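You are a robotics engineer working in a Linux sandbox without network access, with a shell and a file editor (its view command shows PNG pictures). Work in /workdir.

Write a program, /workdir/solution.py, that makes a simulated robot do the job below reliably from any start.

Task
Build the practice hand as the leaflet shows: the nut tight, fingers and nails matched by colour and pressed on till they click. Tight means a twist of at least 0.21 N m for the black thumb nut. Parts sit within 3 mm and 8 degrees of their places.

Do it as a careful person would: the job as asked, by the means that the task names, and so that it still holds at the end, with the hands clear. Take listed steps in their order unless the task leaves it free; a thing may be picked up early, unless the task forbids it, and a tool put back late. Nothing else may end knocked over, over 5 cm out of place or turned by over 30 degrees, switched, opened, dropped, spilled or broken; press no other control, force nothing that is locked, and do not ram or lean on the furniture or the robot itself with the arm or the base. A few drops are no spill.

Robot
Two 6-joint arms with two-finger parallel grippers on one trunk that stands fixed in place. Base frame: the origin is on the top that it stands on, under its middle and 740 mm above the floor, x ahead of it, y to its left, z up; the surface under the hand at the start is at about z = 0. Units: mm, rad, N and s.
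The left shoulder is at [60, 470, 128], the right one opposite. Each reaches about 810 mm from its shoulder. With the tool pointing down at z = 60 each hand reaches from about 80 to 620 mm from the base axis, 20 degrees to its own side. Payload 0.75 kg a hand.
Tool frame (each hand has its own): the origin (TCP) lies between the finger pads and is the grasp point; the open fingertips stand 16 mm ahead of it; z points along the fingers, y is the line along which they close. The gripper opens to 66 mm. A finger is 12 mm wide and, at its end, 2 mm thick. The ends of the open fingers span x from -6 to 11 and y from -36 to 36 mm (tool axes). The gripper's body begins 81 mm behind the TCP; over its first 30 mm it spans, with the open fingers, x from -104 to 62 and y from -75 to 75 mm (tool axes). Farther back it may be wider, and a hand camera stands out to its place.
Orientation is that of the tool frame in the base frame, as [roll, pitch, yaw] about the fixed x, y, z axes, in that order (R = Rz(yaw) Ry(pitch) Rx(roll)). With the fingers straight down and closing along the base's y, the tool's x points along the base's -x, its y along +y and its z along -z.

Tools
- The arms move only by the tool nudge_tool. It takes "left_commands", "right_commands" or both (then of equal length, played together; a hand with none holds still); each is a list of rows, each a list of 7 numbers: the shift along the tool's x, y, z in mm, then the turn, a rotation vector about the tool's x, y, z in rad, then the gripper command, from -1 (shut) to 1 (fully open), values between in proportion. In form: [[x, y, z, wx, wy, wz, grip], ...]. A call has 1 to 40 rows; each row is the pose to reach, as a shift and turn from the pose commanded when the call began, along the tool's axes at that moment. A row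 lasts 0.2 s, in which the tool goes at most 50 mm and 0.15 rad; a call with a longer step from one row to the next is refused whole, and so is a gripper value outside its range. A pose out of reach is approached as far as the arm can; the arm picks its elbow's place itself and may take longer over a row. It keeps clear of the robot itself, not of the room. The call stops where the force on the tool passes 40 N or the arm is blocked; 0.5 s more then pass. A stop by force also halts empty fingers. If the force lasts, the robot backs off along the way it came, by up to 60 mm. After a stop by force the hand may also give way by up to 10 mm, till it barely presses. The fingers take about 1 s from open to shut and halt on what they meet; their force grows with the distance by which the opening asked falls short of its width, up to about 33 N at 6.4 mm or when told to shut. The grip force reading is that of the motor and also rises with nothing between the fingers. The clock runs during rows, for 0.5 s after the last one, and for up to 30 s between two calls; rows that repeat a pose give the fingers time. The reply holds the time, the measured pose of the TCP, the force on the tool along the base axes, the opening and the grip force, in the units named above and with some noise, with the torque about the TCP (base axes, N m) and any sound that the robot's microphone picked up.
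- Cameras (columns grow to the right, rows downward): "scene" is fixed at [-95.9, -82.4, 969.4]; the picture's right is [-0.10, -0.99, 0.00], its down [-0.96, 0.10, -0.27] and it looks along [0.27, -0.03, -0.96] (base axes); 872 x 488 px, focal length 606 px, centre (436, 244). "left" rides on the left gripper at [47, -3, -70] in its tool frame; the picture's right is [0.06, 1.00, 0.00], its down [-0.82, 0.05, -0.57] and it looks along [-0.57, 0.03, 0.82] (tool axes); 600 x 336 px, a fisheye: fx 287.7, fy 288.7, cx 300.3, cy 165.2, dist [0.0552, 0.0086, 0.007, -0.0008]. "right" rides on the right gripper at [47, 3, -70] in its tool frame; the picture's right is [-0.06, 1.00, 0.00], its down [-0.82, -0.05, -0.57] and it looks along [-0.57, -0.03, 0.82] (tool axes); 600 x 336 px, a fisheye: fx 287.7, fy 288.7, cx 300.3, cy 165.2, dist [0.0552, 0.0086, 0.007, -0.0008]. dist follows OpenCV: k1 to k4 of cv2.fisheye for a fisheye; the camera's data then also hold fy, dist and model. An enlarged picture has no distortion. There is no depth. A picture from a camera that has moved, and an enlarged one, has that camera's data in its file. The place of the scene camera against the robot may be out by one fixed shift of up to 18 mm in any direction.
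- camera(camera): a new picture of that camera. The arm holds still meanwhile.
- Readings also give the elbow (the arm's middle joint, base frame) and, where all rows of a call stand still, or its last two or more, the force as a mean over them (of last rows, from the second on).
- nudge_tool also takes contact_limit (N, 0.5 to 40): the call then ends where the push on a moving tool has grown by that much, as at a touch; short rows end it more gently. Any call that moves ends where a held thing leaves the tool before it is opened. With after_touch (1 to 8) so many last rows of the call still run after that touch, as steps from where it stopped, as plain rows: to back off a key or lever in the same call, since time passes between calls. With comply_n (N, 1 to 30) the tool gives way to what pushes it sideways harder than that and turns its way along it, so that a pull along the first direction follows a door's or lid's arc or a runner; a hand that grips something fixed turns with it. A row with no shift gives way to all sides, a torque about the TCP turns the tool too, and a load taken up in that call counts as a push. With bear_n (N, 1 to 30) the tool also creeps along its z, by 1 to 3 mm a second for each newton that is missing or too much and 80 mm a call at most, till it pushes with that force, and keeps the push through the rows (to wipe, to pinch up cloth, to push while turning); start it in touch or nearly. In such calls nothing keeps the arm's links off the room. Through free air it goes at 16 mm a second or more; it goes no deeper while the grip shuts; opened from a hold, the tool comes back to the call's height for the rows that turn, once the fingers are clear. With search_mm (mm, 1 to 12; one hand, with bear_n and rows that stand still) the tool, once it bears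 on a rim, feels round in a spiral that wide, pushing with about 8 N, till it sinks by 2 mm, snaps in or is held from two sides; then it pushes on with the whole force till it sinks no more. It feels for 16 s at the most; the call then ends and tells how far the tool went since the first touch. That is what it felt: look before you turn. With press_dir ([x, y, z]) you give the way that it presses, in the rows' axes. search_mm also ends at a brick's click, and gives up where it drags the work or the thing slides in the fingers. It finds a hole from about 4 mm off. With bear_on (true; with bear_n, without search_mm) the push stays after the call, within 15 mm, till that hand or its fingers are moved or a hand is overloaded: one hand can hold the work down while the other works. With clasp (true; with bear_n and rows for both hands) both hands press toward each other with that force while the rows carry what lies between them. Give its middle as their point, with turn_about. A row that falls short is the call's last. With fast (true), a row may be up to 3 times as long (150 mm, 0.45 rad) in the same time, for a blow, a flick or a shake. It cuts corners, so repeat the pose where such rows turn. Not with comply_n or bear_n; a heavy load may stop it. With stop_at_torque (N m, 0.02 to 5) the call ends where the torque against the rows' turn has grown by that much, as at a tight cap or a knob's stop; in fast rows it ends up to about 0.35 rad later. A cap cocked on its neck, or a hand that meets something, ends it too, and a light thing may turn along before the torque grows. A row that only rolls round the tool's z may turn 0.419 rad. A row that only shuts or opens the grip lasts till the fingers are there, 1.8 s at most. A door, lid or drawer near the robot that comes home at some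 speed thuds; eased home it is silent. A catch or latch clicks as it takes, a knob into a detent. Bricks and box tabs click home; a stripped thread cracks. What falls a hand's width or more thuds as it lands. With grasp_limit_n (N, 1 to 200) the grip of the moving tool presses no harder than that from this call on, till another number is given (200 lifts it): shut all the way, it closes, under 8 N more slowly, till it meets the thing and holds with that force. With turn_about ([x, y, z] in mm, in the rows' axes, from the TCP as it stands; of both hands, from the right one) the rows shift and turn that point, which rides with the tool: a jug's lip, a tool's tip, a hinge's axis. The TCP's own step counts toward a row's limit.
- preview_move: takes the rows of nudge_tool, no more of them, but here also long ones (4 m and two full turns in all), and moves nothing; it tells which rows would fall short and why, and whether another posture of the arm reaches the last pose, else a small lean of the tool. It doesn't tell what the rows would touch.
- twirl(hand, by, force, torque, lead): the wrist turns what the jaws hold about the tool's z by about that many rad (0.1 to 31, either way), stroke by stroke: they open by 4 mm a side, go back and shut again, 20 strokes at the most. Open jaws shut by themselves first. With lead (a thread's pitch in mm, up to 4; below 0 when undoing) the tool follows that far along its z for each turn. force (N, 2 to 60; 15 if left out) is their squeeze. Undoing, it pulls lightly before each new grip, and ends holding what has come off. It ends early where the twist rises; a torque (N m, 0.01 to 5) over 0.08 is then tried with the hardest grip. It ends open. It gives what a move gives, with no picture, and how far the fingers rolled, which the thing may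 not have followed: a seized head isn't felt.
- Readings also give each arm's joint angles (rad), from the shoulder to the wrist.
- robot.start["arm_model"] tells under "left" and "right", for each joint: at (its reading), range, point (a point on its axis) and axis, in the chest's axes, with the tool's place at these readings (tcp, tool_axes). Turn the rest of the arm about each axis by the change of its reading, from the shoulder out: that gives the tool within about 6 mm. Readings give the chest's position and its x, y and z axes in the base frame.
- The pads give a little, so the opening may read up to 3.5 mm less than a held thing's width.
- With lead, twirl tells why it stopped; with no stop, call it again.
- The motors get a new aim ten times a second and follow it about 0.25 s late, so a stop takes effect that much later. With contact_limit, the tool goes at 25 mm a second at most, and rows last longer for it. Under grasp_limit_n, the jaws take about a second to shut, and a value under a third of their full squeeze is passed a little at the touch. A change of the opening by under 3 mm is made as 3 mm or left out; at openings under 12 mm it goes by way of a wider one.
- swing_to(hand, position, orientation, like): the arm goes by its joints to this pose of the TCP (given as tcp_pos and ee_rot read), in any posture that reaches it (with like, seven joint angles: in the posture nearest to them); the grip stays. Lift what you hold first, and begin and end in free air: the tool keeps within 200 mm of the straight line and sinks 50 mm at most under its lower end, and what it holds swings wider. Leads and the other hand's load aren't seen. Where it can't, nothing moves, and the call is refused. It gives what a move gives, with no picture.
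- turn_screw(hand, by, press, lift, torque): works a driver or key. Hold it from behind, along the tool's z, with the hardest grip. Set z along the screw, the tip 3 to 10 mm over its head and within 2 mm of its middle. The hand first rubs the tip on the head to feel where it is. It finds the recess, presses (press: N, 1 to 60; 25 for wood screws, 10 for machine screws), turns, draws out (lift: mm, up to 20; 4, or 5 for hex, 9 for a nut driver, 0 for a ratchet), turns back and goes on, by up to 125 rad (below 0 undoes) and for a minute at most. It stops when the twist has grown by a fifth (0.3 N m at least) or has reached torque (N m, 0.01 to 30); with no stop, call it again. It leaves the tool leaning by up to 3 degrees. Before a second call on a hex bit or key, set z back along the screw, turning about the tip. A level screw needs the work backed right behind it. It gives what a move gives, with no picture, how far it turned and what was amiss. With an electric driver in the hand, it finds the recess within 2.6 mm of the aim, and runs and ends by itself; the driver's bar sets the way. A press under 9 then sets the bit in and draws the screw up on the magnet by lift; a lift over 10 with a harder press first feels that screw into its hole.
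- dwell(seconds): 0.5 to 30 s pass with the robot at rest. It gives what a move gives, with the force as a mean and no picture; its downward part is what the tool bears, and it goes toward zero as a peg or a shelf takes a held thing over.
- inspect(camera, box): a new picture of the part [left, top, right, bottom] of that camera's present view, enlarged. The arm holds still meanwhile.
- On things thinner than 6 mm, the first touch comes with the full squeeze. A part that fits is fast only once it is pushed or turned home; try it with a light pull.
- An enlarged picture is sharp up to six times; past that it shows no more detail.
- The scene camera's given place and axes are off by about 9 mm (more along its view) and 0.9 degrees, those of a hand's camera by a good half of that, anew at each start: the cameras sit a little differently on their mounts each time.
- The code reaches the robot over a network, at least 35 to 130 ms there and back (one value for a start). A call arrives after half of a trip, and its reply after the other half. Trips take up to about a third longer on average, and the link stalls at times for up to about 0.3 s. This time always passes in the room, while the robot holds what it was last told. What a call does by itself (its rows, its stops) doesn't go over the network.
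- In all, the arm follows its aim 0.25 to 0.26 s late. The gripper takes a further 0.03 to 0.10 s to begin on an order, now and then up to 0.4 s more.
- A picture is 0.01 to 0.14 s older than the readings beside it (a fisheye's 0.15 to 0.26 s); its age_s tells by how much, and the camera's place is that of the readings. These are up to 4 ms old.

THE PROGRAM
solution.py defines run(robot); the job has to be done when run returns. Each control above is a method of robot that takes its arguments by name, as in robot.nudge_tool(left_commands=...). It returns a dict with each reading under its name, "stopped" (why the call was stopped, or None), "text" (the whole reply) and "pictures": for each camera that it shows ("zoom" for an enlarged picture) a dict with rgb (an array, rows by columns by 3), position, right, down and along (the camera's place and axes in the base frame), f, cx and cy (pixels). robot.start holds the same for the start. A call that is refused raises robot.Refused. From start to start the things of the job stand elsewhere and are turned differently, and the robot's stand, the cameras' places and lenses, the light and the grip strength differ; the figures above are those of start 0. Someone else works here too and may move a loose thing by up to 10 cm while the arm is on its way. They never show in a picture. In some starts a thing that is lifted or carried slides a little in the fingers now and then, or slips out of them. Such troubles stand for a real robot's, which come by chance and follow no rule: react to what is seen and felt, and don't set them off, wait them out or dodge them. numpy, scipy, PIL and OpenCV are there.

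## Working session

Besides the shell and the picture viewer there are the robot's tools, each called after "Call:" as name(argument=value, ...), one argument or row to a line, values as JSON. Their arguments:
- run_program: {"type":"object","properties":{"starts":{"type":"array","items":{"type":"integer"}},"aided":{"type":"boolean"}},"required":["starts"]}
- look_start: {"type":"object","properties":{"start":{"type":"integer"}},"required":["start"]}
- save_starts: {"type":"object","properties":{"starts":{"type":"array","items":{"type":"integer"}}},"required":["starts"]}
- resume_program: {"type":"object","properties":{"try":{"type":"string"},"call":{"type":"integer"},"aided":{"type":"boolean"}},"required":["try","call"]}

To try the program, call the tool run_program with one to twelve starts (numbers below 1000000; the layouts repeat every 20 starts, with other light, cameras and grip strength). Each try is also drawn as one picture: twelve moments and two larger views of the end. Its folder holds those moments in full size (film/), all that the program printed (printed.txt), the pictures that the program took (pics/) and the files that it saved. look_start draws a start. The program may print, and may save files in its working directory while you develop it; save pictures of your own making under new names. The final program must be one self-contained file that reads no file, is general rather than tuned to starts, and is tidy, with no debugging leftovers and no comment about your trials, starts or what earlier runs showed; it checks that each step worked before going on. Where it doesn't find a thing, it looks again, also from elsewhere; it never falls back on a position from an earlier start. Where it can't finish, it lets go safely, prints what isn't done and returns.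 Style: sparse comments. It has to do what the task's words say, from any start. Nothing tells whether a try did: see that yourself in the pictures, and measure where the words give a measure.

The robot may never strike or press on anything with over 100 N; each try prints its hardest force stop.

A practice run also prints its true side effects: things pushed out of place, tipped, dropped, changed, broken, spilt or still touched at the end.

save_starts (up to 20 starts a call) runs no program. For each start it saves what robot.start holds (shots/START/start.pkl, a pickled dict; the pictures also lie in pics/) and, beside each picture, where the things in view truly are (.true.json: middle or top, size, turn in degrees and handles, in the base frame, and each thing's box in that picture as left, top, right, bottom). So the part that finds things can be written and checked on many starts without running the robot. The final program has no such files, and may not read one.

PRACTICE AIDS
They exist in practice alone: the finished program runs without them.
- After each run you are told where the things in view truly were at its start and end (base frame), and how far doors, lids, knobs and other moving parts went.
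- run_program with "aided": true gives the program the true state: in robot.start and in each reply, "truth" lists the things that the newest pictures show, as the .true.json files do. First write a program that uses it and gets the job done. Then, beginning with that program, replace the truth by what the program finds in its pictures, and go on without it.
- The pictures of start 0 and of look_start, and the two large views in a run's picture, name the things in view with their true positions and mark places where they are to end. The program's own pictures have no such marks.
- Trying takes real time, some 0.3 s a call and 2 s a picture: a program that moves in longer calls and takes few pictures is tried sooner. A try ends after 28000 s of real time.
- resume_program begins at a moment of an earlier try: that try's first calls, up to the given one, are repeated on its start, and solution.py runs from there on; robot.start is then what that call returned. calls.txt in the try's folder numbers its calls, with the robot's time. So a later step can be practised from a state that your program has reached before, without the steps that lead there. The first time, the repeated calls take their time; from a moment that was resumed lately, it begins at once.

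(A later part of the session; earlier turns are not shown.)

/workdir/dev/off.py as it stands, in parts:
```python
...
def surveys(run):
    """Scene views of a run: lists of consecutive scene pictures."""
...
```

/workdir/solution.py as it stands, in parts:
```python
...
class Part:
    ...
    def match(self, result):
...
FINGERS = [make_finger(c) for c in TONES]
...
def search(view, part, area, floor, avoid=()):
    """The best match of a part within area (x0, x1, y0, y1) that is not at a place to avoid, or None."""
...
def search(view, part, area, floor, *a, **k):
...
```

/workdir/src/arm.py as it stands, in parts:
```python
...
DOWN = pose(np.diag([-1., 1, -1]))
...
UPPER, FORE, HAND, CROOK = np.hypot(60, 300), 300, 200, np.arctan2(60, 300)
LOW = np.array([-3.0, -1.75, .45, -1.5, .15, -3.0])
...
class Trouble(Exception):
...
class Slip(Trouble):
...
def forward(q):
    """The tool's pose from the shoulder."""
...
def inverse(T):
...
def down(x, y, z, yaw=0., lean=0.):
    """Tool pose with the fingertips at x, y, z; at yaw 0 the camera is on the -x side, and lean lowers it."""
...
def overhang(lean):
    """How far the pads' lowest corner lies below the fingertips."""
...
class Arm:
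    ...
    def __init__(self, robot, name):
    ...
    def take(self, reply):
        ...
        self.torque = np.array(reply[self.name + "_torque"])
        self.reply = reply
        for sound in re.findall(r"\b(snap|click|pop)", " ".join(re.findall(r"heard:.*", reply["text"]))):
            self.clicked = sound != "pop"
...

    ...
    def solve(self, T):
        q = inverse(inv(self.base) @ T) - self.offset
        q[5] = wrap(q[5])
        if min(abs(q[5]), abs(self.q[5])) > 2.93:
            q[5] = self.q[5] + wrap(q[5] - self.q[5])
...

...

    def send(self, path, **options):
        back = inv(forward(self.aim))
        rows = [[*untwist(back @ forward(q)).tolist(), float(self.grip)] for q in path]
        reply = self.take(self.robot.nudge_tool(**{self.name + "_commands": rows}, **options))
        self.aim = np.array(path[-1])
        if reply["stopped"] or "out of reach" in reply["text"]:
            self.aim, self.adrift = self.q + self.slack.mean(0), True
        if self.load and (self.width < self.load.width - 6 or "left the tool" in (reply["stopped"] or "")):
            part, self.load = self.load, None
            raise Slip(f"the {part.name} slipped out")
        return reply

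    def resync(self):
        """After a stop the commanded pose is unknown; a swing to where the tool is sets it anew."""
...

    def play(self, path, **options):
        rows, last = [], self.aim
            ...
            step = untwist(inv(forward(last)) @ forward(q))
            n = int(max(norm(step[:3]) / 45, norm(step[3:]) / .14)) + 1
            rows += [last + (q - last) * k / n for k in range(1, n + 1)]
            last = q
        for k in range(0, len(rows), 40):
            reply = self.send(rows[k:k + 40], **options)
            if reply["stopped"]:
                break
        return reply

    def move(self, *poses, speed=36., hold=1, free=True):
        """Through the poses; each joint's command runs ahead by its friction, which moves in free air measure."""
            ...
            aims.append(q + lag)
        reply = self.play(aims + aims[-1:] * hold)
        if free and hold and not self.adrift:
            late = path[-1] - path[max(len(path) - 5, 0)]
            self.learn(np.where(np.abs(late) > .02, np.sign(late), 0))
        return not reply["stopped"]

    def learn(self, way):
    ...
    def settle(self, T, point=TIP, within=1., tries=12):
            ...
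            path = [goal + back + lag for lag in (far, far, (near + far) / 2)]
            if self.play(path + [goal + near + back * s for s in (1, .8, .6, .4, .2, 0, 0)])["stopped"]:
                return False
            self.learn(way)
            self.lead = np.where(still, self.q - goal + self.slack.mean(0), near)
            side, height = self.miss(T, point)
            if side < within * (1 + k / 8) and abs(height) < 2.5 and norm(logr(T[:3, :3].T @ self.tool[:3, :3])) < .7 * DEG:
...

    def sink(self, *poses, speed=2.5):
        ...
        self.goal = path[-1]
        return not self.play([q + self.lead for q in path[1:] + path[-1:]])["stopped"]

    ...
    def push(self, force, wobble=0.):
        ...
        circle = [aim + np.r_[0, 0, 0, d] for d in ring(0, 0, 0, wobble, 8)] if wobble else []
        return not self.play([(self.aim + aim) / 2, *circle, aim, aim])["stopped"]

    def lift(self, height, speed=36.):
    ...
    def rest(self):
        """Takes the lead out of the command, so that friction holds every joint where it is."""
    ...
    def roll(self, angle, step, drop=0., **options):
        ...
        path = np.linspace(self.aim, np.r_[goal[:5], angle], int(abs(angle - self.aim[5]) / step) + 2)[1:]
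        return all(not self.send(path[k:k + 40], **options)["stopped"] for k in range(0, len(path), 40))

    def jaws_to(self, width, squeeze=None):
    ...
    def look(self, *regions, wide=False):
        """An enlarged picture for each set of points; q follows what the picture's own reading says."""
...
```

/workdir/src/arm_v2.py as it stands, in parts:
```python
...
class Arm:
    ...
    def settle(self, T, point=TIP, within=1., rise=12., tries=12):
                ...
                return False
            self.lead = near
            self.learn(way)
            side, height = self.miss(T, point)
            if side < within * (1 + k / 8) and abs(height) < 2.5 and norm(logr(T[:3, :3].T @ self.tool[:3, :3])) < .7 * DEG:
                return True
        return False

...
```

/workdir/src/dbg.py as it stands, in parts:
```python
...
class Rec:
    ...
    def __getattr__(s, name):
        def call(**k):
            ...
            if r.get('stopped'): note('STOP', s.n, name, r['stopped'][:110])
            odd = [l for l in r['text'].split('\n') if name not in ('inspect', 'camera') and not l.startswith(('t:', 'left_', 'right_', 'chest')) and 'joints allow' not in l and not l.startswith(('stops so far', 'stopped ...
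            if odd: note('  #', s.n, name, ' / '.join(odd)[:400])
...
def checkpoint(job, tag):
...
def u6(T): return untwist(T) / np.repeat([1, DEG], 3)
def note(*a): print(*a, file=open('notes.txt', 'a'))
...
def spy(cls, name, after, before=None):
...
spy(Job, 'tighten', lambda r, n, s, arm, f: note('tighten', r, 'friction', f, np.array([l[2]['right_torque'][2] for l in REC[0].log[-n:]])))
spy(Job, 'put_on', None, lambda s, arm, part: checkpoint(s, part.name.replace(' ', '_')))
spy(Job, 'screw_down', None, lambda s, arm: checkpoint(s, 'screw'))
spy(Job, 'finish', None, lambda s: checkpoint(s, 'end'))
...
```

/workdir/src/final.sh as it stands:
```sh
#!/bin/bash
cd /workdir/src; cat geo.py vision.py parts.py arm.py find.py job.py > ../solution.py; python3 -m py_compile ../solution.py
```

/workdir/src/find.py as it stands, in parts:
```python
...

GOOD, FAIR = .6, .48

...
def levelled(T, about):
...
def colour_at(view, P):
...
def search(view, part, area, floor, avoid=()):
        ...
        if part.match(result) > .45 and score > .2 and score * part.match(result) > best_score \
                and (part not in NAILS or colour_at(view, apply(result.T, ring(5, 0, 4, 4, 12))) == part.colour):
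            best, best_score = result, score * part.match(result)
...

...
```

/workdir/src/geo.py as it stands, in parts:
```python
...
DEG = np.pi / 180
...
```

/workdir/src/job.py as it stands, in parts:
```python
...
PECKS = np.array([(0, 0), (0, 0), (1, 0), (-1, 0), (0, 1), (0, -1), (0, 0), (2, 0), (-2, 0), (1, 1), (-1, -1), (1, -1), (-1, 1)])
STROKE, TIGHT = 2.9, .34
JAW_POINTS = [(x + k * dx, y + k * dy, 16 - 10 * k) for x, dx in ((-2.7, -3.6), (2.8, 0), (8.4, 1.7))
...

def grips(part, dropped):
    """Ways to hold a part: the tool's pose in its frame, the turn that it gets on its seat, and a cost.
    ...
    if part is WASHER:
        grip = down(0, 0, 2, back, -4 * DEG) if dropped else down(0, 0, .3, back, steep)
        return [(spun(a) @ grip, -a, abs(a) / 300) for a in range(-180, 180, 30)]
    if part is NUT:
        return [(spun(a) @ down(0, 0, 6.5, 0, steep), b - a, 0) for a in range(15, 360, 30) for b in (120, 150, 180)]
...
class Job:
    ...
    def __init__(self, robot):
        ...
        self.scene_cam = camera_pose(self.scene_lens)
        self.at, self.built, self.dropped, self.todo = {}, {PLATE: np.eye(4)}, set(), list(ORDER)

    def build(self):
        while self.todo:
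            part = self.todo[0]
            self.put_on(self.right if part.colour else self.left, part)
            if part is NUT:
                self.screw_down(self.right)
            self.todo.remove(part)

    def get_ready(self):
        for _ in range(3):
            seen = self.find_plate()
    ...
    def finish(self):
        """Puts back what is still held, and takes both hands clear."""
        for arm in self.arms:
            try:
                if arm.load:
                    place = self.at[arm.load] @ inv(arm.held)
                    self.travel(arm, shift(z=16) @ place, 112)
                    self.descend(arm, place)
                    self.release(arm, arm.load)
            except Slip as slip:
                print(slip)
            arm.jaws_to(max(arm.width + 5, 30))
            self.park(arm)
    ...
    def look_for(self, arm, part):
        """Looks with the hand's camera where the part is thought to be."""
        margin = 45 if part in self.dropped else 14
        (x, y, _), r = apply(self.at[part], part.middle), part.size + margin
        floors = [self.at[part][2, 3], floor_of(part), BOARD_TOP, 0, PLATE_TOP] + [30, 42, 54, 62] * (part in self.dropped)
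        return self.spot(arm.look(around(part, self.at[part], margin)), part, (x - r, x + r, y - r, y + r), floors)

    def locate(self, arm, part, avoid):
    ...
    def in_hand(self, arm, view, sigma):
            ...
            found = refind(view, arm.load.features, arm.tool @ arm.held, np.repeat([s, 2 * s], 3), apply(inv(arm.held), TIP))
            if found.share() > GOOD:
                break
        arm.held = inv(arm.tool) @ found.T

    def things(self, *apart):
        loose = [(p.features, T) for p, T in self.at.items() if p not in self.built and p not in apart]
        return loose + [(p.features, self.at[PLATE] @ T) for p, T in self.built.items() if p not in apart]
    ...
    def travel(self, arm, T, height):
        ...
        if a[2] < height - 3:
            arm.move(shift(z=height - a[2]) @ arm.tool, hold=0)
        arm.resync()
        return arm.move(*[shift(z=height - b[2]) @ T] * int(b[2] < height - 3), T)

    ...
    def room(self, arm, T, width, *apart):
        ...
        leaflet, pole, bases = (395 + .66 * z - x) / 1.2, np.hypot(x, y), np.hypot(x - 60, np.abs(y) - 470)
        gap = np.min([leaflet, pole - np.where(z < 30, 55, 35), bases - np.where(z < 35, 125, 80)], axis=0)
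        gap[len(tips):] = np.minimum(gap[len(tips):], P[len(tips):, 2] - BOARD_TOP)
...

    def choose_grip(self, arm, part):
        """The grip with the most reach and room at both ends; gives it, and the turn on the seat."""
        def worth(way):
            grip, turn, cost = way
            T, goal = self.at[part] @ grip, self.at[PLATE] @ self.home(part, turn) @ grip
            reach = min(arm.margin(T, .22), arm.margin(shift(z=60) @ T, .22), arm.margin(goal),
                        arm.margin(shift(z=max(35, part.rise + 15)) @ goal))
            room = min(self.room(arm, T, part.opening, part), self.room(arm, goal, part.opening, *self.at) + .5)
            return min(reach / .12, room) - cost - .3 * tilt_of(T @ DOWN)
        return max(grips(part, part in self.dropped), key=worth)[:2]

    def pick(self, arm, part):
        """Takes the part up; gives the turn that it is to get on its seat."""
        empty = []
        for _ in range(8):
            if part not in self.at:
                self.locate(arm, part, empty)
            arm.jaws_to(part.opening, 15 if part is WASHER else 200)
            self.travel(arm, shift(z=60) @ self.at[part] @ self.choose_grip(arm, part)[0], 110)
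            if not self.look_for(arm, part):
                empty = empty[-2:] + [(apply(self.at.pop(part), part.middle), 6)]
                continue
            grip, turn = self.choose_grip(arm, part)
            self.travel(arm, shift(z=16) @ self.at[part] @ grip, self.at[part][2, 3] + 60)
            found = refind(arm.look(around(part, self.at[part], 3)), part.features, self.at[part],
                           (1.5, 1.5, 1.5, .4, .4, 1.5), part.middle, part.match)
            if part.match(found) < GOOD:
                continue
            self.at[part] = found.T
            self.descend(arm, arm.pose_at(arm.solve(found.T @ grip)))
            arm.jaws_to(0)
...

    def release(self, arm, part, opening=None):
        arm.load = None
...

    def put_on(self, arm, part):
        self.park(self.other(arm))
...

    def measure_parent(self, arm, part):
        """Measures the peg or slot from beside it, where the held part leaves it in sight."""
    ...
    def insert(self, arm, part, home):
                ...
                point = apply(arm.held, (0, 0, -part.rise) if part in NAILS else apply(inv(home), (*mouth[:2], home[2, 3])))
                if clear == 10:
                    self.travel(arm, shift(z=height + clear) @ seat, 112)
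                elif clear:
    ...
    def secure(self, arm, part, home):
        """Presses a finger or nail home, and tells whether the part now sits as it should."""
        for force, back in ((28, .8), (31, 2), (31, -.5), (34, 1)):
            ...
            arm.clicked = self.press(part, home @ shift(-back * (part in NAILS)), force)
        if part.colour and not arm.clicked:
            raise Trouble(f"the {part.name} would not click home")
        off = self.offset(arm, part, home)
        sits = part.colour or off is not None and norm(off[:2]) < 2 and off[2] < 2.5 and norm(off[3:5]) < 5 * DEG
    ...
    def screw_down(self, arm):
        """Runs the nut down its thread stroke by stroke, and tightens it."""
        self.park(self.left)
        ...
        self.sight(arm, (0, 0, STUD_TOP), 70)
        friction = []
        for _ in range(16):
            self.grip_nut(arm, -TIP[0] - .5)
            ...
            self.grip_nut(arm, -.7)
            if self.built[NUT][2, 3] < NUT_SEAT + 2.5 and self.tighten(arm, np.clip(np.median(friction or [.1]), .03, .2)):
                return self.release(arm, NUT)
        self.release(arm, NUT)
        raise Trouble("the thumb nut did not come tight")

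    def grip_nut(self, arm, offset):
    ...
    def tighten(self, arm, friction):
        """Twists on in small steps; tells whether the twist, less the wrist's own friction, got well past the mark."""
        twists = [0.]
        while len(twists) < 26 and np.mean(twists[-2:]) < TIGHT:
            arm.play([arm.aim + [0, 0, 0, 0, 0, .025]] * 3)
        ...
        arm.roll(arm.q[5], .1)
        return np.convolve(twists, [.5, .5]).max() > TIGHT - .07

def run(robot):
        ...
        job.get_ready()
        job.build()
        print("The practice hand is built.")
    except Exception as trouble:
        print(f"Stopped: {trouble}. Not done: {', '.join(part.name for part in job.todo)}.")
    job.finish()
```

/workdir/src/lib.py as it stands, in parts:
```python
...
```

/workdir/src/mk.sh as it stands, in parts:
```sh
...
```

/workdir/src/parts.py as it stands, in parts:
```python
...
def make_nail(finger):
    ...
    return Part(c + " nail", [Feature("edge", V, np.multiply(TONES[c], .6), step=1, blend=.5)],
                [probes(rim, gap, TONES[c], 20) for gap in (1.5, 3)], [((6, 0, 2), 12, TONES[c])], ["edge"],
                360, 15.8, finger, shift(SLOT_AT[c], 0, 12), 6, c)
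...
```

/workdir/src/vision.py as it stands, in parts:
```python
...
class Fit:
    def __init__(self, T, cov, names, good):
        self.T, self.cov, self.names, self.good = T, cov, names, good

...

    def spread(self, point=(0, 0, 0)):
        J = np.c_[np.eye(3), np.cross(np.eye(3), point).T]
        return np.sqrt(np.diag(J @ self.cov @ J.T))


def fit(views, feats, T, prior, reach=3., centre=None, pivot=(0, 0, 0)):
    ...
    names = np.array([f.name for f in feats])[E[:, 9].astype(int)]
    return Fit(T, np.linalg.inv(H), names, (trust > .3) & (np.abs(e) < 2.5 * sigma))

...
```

```bash
cd /workdir/src; cp job.py job_v3.py; cp arm.py arm_v3.py; python3 - <<'E'
import re
def sub(f, a, b, n=1):
    s = open(f).read(); assert s.count(a) >= 1, (f, a); assert n == 0 or s.count(a) == n, (f, a, s.count(a)); open(f, 'w').write(s.replace(a, b))
# arm
sub('arm.py', '''        q = inverse(inv(self.base) @ T) - self.offset
        q[5] = wrap(q[5])
''', '''        """The motor angles for T, or for the nearest pose where T is too far away."""
        T = inv(self.base) @ T
        wrist = apply(T, (0, 0, -HAND))
        reach = norm(apply(forward(LOW + self.offset), (0, 0, -HAND)))
        q = inverse(shift(*wrist * min(reach / norm(wrist) - 1, 0)) @ T) - self.offset
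        q[5] = wrap(q[5])
''')
sub('arm.py', '''    def send(self, path, **options):
        back = inv(forward(self.aim))
        rows = [[*untwist(back @ forward(q)).tolist(), float(self.grip)] for q in path]
        reply = self.take(self.robot.nudge_tool(**{self.name + "_commands": rows}, **options))
        self.aim = np.array(path[-1])
        if reply["stopped"] or "out of reach" in reply["text"]:
            self.aim, self.adrift = self.q + self.slack.mean(0), True
''', '''    def rows(self, path):
        back, turn, rows = inv(forward(self.aim)), np.zeros(3), []
        for q in path:
            step = untwist(back @ forward(q))
            turn = min((step[3:] - k * 2 * np.pi * unit(step[3:]) for k in (0, 1)), key=lambda v: norm(v - turn))
            rows.append(np.r_[step[:3], turn, self.grip].tolist())
        return {self.name + "_commands": rows}

    def fits(self, T):
        """Whether the arm stays clear of the robot's own body at and round T."""
        path = [*np.linspace(self.aim, self.solve(shift(z=90) @ T), 9), *(self.solve(shift(*d) @ T) for d in ring(0, 0, -3, 6, 4))]
        return "body" not in self.robot.preview_move(**self.rows(path))["text"]

    def send(self, path, **options):
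        """One call through these motor angles; tells whether it went all the way."""
        reply = self.take(self.robot.nudge_tool(**self.rows(path), **options))
        self.aim, short = np.array(path[-1]), bool(reply["stopped"]) or "out of reach" in reply["text"]
        if short:
            self.aim, self.adrift = self.q + self.slack.mean(0), True
''')
sub('arm.py', '''            raise Slip(f"the {part.name} slipped out")
        return reply
''', '''            raise Slip(f"the {part.name} slipped out")
        return not short
''')
sub('arm.py', "        self.reply = reply\n", "")
sub('arm.py', '''    def play(self, path, **options):''', '''    def play(self, path):''')
sub('arm.py', "norm(step[:3]) / 45, norm(step[3:]) / .14", "norm(step[:3]) / 42, norm(step[3:]) / .13")
sub('arm.py', '''        for k in range(0, len(rows), 40):
            reply = self.send(rows[k:k + 40], **options)
            if reply["stopped"]:
                break
        return reply
''', '''        return all(self.send(rows[k:k + 40]) for k in range(0, len(rows), 40))
''')
sub('arm.py', '''    def move(self, *poses, speed=36., hold=1, free=True):''', '''    def move(self, *poses, speed=36., free=True):''')
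sub('arm.py', '''        reply = self.play(aims + aims[-1:] * hold)
        if free and hold and not self.adrift:
            late = path[-1] - path[max(len(path) - 5, 0)]
            self.learn(np.where(np.abs(late) > .02, np.sign(late), 0))
        return not reply["stopped"]
''', '''        if self.play(aims + aims[-1:]) and free and not self.adrift:
            late = path[-1] - path[max(len(path) - 5, 0)]
            self.learn(np.where(np.abs(late) > .02, np.sign(late), 0))
''')
sub('arm.py', '''            if self.play(path + [goal + near + back * s for s in (1, .8, .6, .4, .2, 0, 0)])["stopped"]:
                return False
            self.learn(way)
            self.lead = np.where(still, self.q - goal + self.slack.mean(0), near)
''', '''            self.lead = near
            if not self.play(path + [goal + near + back * s for s in (1, .8, .6, .4, .2, 0, 0)]):
                return False
            self.learn(way)
            self.lead = np.where(still, self.q - goal + self.slack.mean(0), near)
''')
sub('arm.py', '''return not self.play([q + self.lead for q in path[1:] + path[-1:]])["stopped"]''', '''return self.play([q + self.lead for q in path[1:] + path[-1:]])''')
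sub('arm.py', '''return not self.play([(self.aim + aim) / 2, *circle, aim, aim])["stopped"]''', '''return self.play([(self.aim + aim) / 2, *circle, aim, aim])''')
sub('arm.py', '''all(not self.send(path[k:k + 40], **options)["stopped"] for''', '''all(self.send(path[k:k + 40], **options) for''')
# find
sub('find.py', '''                and (part not in NAILS or colour_at(view, apply(result.T, ring(5, 0, 4, 4, 12))) == part.colour):''',
 '''                and (not part.colour or colour_at(view, apply(result.T, ring(*part.marks[0][0], 2.5, 12))) == part.colour):''')
sub('parts.py', "[((6, 0, 2), 12, TONES[c])]", "[((6, 0, 3), 12, TONES[c])]")
# vision
sub('vision.py', '''    def __init__(self, T, cov, names, good):
        self.T, self.cov, self.names, self.good = T, cov, names, good''', '''    def __init__(self, T, names, good):
        self.T, self.names, self.good = T, names, good''')
sub('vision.py', '''
    def spread(self, point=(0, 0, 0)):
        J = np.c_[np.eye(3), np.cross(np.eye(3), point).T]
        return np.sqrt(np.diag(J @ self.cov @ J.T))
''', '')
sub('vision.py', "Fit(T, np.linalg.inv(H), names,", "Fit(T, names,")
# job
sub('job.py', "def grips(part, dropped):", "def grips(part, raised):")
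sub('job.py', '''        grip = down(0, 0, 2, back, -4 * DEG) if dropped else down(0, 0, .3, back, steep)
        return [(spun(a) @ grip, -a, abs(a) / 300) for a in range(-180, 180, 30)]
''', '''        ways = [(down(0, 0, .3, back, steep), 0)] if raised else \\
            [(down(x, 0, overhang(a * DEG) - .8, back, a * DEG), -a / 40) for x, a in ((0, -3), (2.5, -10))]
        return [(spun(a) @ grip, -a, cost + raised * abs(a) / 300) for grip, cost in ways for a in range(-180, 180, 30)]
''')
sub('job.py', '''        self.at, self.built, self.dropped, self.todo = {}, {PLATE: np.eye(4)}, set(), list(ORDER)

    def build(self):
        while self.todo:
            part = self.todo[0]
            self.put_on(self.right if part.colour else self.left, part)
            if part is NUT:
                self.screw_down(self.right)
            self.todo.remove(part)
''', '''        self.at, self.built, self.dropped, self.todo = {}, {PLATE: np.eye(4)}, set(), list(ORDER)

    def build(self):
        for part in list(self.todo):
            try:
                if part.parent in self.built and self.put_on(part) and (part is not NUT or self.screw_down(self.right)):
                    self.todo.remove(part)
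            except Trouble as trouble:
                print(f"Left out: {trouble}.")
            if part in self.todo and not part.colour:
                return
''')
sub('job.py', '''        """Puts back what is still held, and takes both hands clear."""
        for arm in self.arms:
            try:
                if arm.load:
                    place = self.at[arm.load] @ inv(arm.held)
                    self.travel(arm, shift(z=16) @ place, 112)
                    self.descend(arm, place)
                    self.release(arm, arm.load)
            except Slip as slip:
                print(slip)
            arm.jaws_to''', '''        for arm in self.arms:
            self.put_back(arm)
            arm.jaws_to''')
sub('job.py', '''        """Looks with the hand's camera where the part is thought to be."""
        margin = 45 if part in self.dropped else 14
        (x, y, _), r = apply(self.at[part], part.middle), part.size + margin
        floors = [self.at[part][2, 3], floor_of(part), BOARD_TOP, 0, PLATE_TOP] + [30, 42, 54, 62] * (part in self.dropped)
        return self.spot(arm.look(around(part, self.at[part], margin)), part, (x - r, x + r, y - r, y + r), floors)
''', '''        """Looks with the hand's camera where the part is thought to be, from two sides if need be."""
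        T, margin = self.at[part], 45 if part in self.dropped else 14
        (x, y, _), r = apply(T, part.middle), part.size + margin
        floors = [T[2, 3], floor_of(part), BOARD_TOP, 0, PLATE_TOP] + [30, 42, 54, 62] * (part in self.dropped)
        over = shift(z=60) @ T @ self.choose_grip(arm, part)[1]
        for stand in (over, over @ shift(-45, 0, -25)):
            self.travel(arm, stand, 110)
            if self.spot(arm.look(around(part, T, margin)), part, (x - r, x + r, y - r, y + r), floors):
                return True
        return False
''')
sub('job.py', '''            if found.share() > GOOD:
                break
        arm.held = inv(arm.tool) @ found.T
''', '''            if found.share() > GOOD:
                break
        if found.share() < POOR:
            raise Trouble(f"the {arm.load.name} has shifted in the jaws")
        arm.held = inv(arm.tool) @ found.T
''')
sub('find.py', "GOOD, FAIR = .6, .48", "GOOD, FAIR, POOR = .6, .48, .35")
sub('job.py', '''            arm.move(shift(z=height - a[2]) @ arm.tool, hold=0)
        arm.resync()
        return arm.move(''', '''            arm.lift(height - a[2])
        arm.resync()
        arm.move(''')
sub('job.py', "bases - np.where(z < 35, 125, 80)", "bases - np.where(z < 35, 125, 90)")
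s = open('job.py').read()
a, b = s.index("    def choose_grip"), s.index("            grip, turn = self.choose_grip(arm, part)\n")
s = s[:a] + '''    def choose_grip(self, arm, part):
        """The way to hold the part with the most reach and room at both ends, as (worth, grip, turn on the seat)."""
        def worth(grip, turn, cost):
            T, goal = self.at[part] @ grip, self.at[PLATE] @ self.home(part, turn) @ grip
            reach = min(arm.margin(T, .22), arm.margin(shift(z=60) @ T, .22), arm.margin(goal),
                        arm.margin(shift(z=max(35, part.rise + 15)) @ goal))
            room = min(self.room(arm, T, part.opening, part), self.room(arm, goal, part.opening, *self.at) + .5)
            return min(reach / .12, room) - cost - .3 * tilt_of(T @ DOWN) - .005 * abs(arm.solve(T)[5] - arm.q[5])
        x, y, z = (inv(self.at[PLATE]) @ self.at[part])[:3, 3]
        on_rail = abs(z - WASHER_RAIL) < 4.5 and norm((x + 83, y - 135)) < 20
        ways = sorted(((worth(*way), *way[:2]) for way in grips(part, on_rail)), key=lambda way: -way[0])
        return next((way for way in ways[:12] if way[0] < -1 or arm.fits(self.at[part] @ way[1])), ways[0])

    def choose_arm(self, part):
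        usual = self.right if part.colour else self.left
        if part not in self.at:
            self.locate(usual, part, ())
        return max(self.arms, key=lambda arm: self.choose_grip(arm, part)[0] + .5 * (arm is usual))

    def pick(self, arm, part):
        """Takes the part up; gives the turn that it is to get on its seat."""
        empty = []
        for _ in range(6):
            if part not in self.at:
                self.locate(arm, part, empty)
            arm.jaws_to(part.opening, 15 if part is WASHER else 200)
            if not self.look_for(arm, part):
                empty = empty[-2:] + [(apply(self.at.pop(part), part.middle), 6)]
                continue
''' + s[b:]
open('job.py', 'w').write(s)
sub('job.py', '''            grip, turn = self.choose_grip(arm, part)
''', '''            worth, grip, turn = self.choose_grip(arm, part)
            if worth < -1.5:
                break
''')
sub('job.py', '''    def release(self, arm, part, opening=None):''', '''    def put_back(self, arm):
        part = arm.load
        if part:
            place = self.at[part] @ inv(arm.held)
            try:
                self.travel(arm, shift(z=16) @ place, 112)
                self.descend(arm, place)
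            except Slip as slip:
                print(f"On the way back {slip}.")
            self.dropped.add(part)
            self.release(arm, part)

    def release(self, arm, part, opening=None):''')
s = open('job.py').read()
a, b = s.index("    def put_on("), s.index("    def measure_parent")
s = s[:a] + '''    def put_on(self, part):
        """Fits a part, taking it up anew where it slips or will not go on; tells whether it is fast."""
        for _ in range(6):
            arm = self.choose_arm(part)
            self.park(self.other(arm))
            arm.clicked, home = False, None
            try:
                home = self.home(part, self.pick(arm, part))
                if part.colour:
                    self.measure_parent(arm, part)
                self.insert(arm, part, home)
                arm.rest()
            except Slip as slip:
                print(f"Once more: {slip}.")
            except Trouble as trouble:
                print(f"Once more: {trouble}.")
                self.put_back(arm)
                continue
            T = arm.tool @ arm.held
            over = home is not None and norm((T - self.at[PLATE] @ home)[:2, 3]) < 4
            self.release(arm, part)
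            if over and self.secure(arm, part, home):
                return arm.clicked or not part.colour
            self.dropped.add(part)
            self.at[part] = levelled(T, part.middle) if over else flat(*T[:2, 3], floor_of(part), yaw_of(T))
        raise Trouble(f"the {part.name} could not be fitted")

''' + s[b:]
open('job.py', 'w').write(s)
sub('job.py', '''                if clear == 10:
                    self.travel(''', '''                if arm.margin(shift(z=height) @ seat) < -.02:
                    raise Trouble(f"the {part.name} is held askew")
                if clear == 10:
                    self.travel(''')
sub('job.py', '''        if part.colour and not arm.clicked:
            raise Trouble(f"the {part.name} would not click home")
''', '')
sub('job.py', '''"""Presses a finger or nail home, and tells whether the part now sits as it should."""''', '''"""Presses a finger or nail until it clicks, and tells whether the part sits in its place."""''')
sub('job.py', '''        friction = []
        for _ in range(16):''', '''        friction, twists = [], []
        for _ in range(18):''')
sub('job.py', '''            if self.built[NUT][2, 3] < NUT_SEAT + 2.5 and self.tighten(arm, np.clip(np.median(friction or [.1]), .03, .2)):
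                return self.release(arm, NUT)
        self.release(arm, NUT)
        raise Trouble("the thumb nut did not come tight")
''', '''            if self.built[NUT][2, 3] < NUT_SEAT + 2.5:
                twists.append(self.tighten(arm, np.clip(np.median(friction or [.1]), .03, .2)))
                if max(twists) > TIGHT + .07 or len(twists) > 2 and max(twists) > TIGHT + .02:
                    break
        self.release(arm, NUT)
        return max(twists, default=0) > TIGHT
''')
sub('job.py', '''"""Runs the nut down its thread stroke by stroke, and tightens it."""''', '''"""Runs the nut down its thread stroke by stroke; tells whether it came tight."""''')
sub('job.py', '''"""Twists on in small steps; tells whether the twist, less the wrist's own friction, got well past the mark."""''', '''"""Twists on in small steps; gives the most that it held, less the wrist's own friction."""''')
sub('job.py', "np.mean(twists[-2:]) < TIGHT:", "np.mean(twists[-2:]) < TIGHT + .13:")
sub('job.py', "np.convolve(twists, [.5, .5]).max() > TIGHT - .07", "np.convolve(twists, [.5, .5]).max()")
sub('job.py', "STROKE, TIGHT = 2.9, .34", "STROKE, TIGHT = 2.9, .21")
sub('job.py', '''        job.build()
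        print("The practice hand is built.")
    except Exception as trouble:
        print(f"Stopped: {trouble}. Not done: {', '.join(part.name for part in job.todo)}.")
    job.finish()
''', '''        job.build()
    except Exception as trouble:
        print(f"Stopped: {trouble}.")
    job.finish()
    print(f"Not done: {', '.join(part.name for part in job.todo)}." if job.todo else "The practice hand is built.")
''')
sub('dbg.py', "lambda s, arm, part: checkpoint(s, part.name", "lambda s, part: checkpoint(s, part.name")
sub('dbg.py', "if name not in ('inspect', 'camera') and not", "if name not in ('inspect', 'camera') and not 'every row' in l and not")
sub('dbg.py', "spy(Job, 'screw_down', None", "spy(Job, 'choose_grip', lambda r, n, s, arm, part: r[0] > -3 and note('  grip', arm.name, round(r[0], 2), u6(r[1])[:3], round(tilt_of(r[1] @ DOWN) / DEG), r[2]))\nspy(Job, 'screw_down', None")
E
grep -n "sight(self" -A18 job.py | head -5; python3 - <<'E'
import glob,json,numpy as np
for f in sorted(glob.glob('/workdir/shots/*/pics/*scene.true.json'))[:20]:
    d=json.load(open(f)); d=d if isinstance(d,list) else d.get('things',d)
    P={t['name']:t for t in d}
    if 'wrist washer' not in P: continue
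    p=P['black trainer plate']; w=P['wrist washer']
    print(f.split('/')[3], {k:v for k,v in w.items() if k in('middle',)}, np.round(np.array(w['middle'])-p['middle']), [v for k,v in p.items() if 'turn' in k])
E
```

```text
173:    def sight(self, arm, spot, size=22, extra=None):
174-        """Measures the assembly round a spot of it, and the part in the jaws; extra is one more (part, place) on it."""
175-        for _ in range(3):
176-            plate = self.at[PLATE]
177-            near = [(arm.load, arm.tool @ arm.held)] if arm.load else [(extra[0], plate @ extra[1])] if extra else []Traceback (most recent call last):
  File "<stdin>", line 7, in <module>
KeyError: 'middle'
```

```bash
cd /workdir/src; python3 - <<'E'
s=open('job.py').read()
s=s.replace("on_rail = abs(z - WASHER_RAIL) < 4.5 and norm((x + 83, y - 135)) < 20","on_rail = abs(z - WASHER_RAIL) < 4 and y > 105")
open('job.py','w').write(s)
E
./mk.sh t_none.py; python3 -m pyflakes ../solution.py 2>&1 | head; cat > /workdir/dev/s4.py <<'E'
exec(open('off.py').read())
for run in ('048_start2','048_start5','048_start7'):
    view,ps=surveys(run)[0]
    for part in FINGERS+NAILS:
        r=search(view,part,(-20,440,-450,420),floor_of(part))
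        print(part.name, r and (apply(r.T,part.middle).round().tolist(),round(part.match(r),2)),end='; ')
    print()
E
cd ../dev; python3 s4.py
```

```text
python3.13: No module named pyflakes
blue finger ([314.0, -194.0, 18.0], np.float64(1.0)); green finger ([135.0, -201.0, 9.0], np.float64(0.94)); yellow finger ([391.0, -215.0, 11.0], np.float64(0.79)); orange finger ([212.0, -211.0, 15.0], np.float64(0.94)); pink finger ([263.0, -199.0, 15.0], np.float64(1.0)); blue nail ([218.0, -304.0, 23.0], np.float64(1.0)); green nail ([374.0, -294.0, 23.0], np.float64(0.99)); yellow nail ([271.0, -301.0, 22.0], np.float64(1.0)); orange nail ([322.0, -296.0, 24.0], np.float64(1.0)); pink nail ([166.0, -308.0, 22.0], np.float64(1.0)); 
blue finger ([272.0, -195.0, 15.0], np.float64(1.0)); green finger ([72.0, -190.0, 14.0], np.float64(1.0)); yellow finger ([324.0, -209.0, 14.0], np.float64(0.96)); orange finger ([167.0, -203.0, 13.0], np.float64(1.0)); pink finger ([220.0, -196.0, 14.0], np.float64(1.0)); blue nail ([165.0, -294.0, 26.0], np.float64(0.99)); green nail ([323.0, -299.0, 21.0], np.float64(0.92)); yellow nail ([218.0, -296.0, 23.0], np.float64(1.0)); orange nail ([269.0, -296.0, 26.0], np.float64(0.99)); pink nail ([114.0, -296.0, 19.0], np.float64(1.0)); 
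blue finger ([278.0, -194.0, 16.0], np.float64(1.0)); green finger ([104.0, -213.0, 17.0], np.float64(1.0)); yellow finger ([331.0, -208.0, 15.0], np.float64(0.89)); orange finger ([173.0, -201.0, 17.0], np.float64(1.0)); pink finger ([226.0, -194.0, 15.0], np.float64(1.0)); blue nail ([173.0, -296.0, 20.0], np.float64(0.93)); green nail ([330.0, -297.0, 24.0], np.float64(0.66)); yellow nail ([225.0, -296.0, 22.0], np.float64(1.0)); orange nail ([276.0, -295.0, 26.0], np.float64(0.95)); pink nail ([122.0, -297.0, 16.0], np.float64(1.0)); 
```

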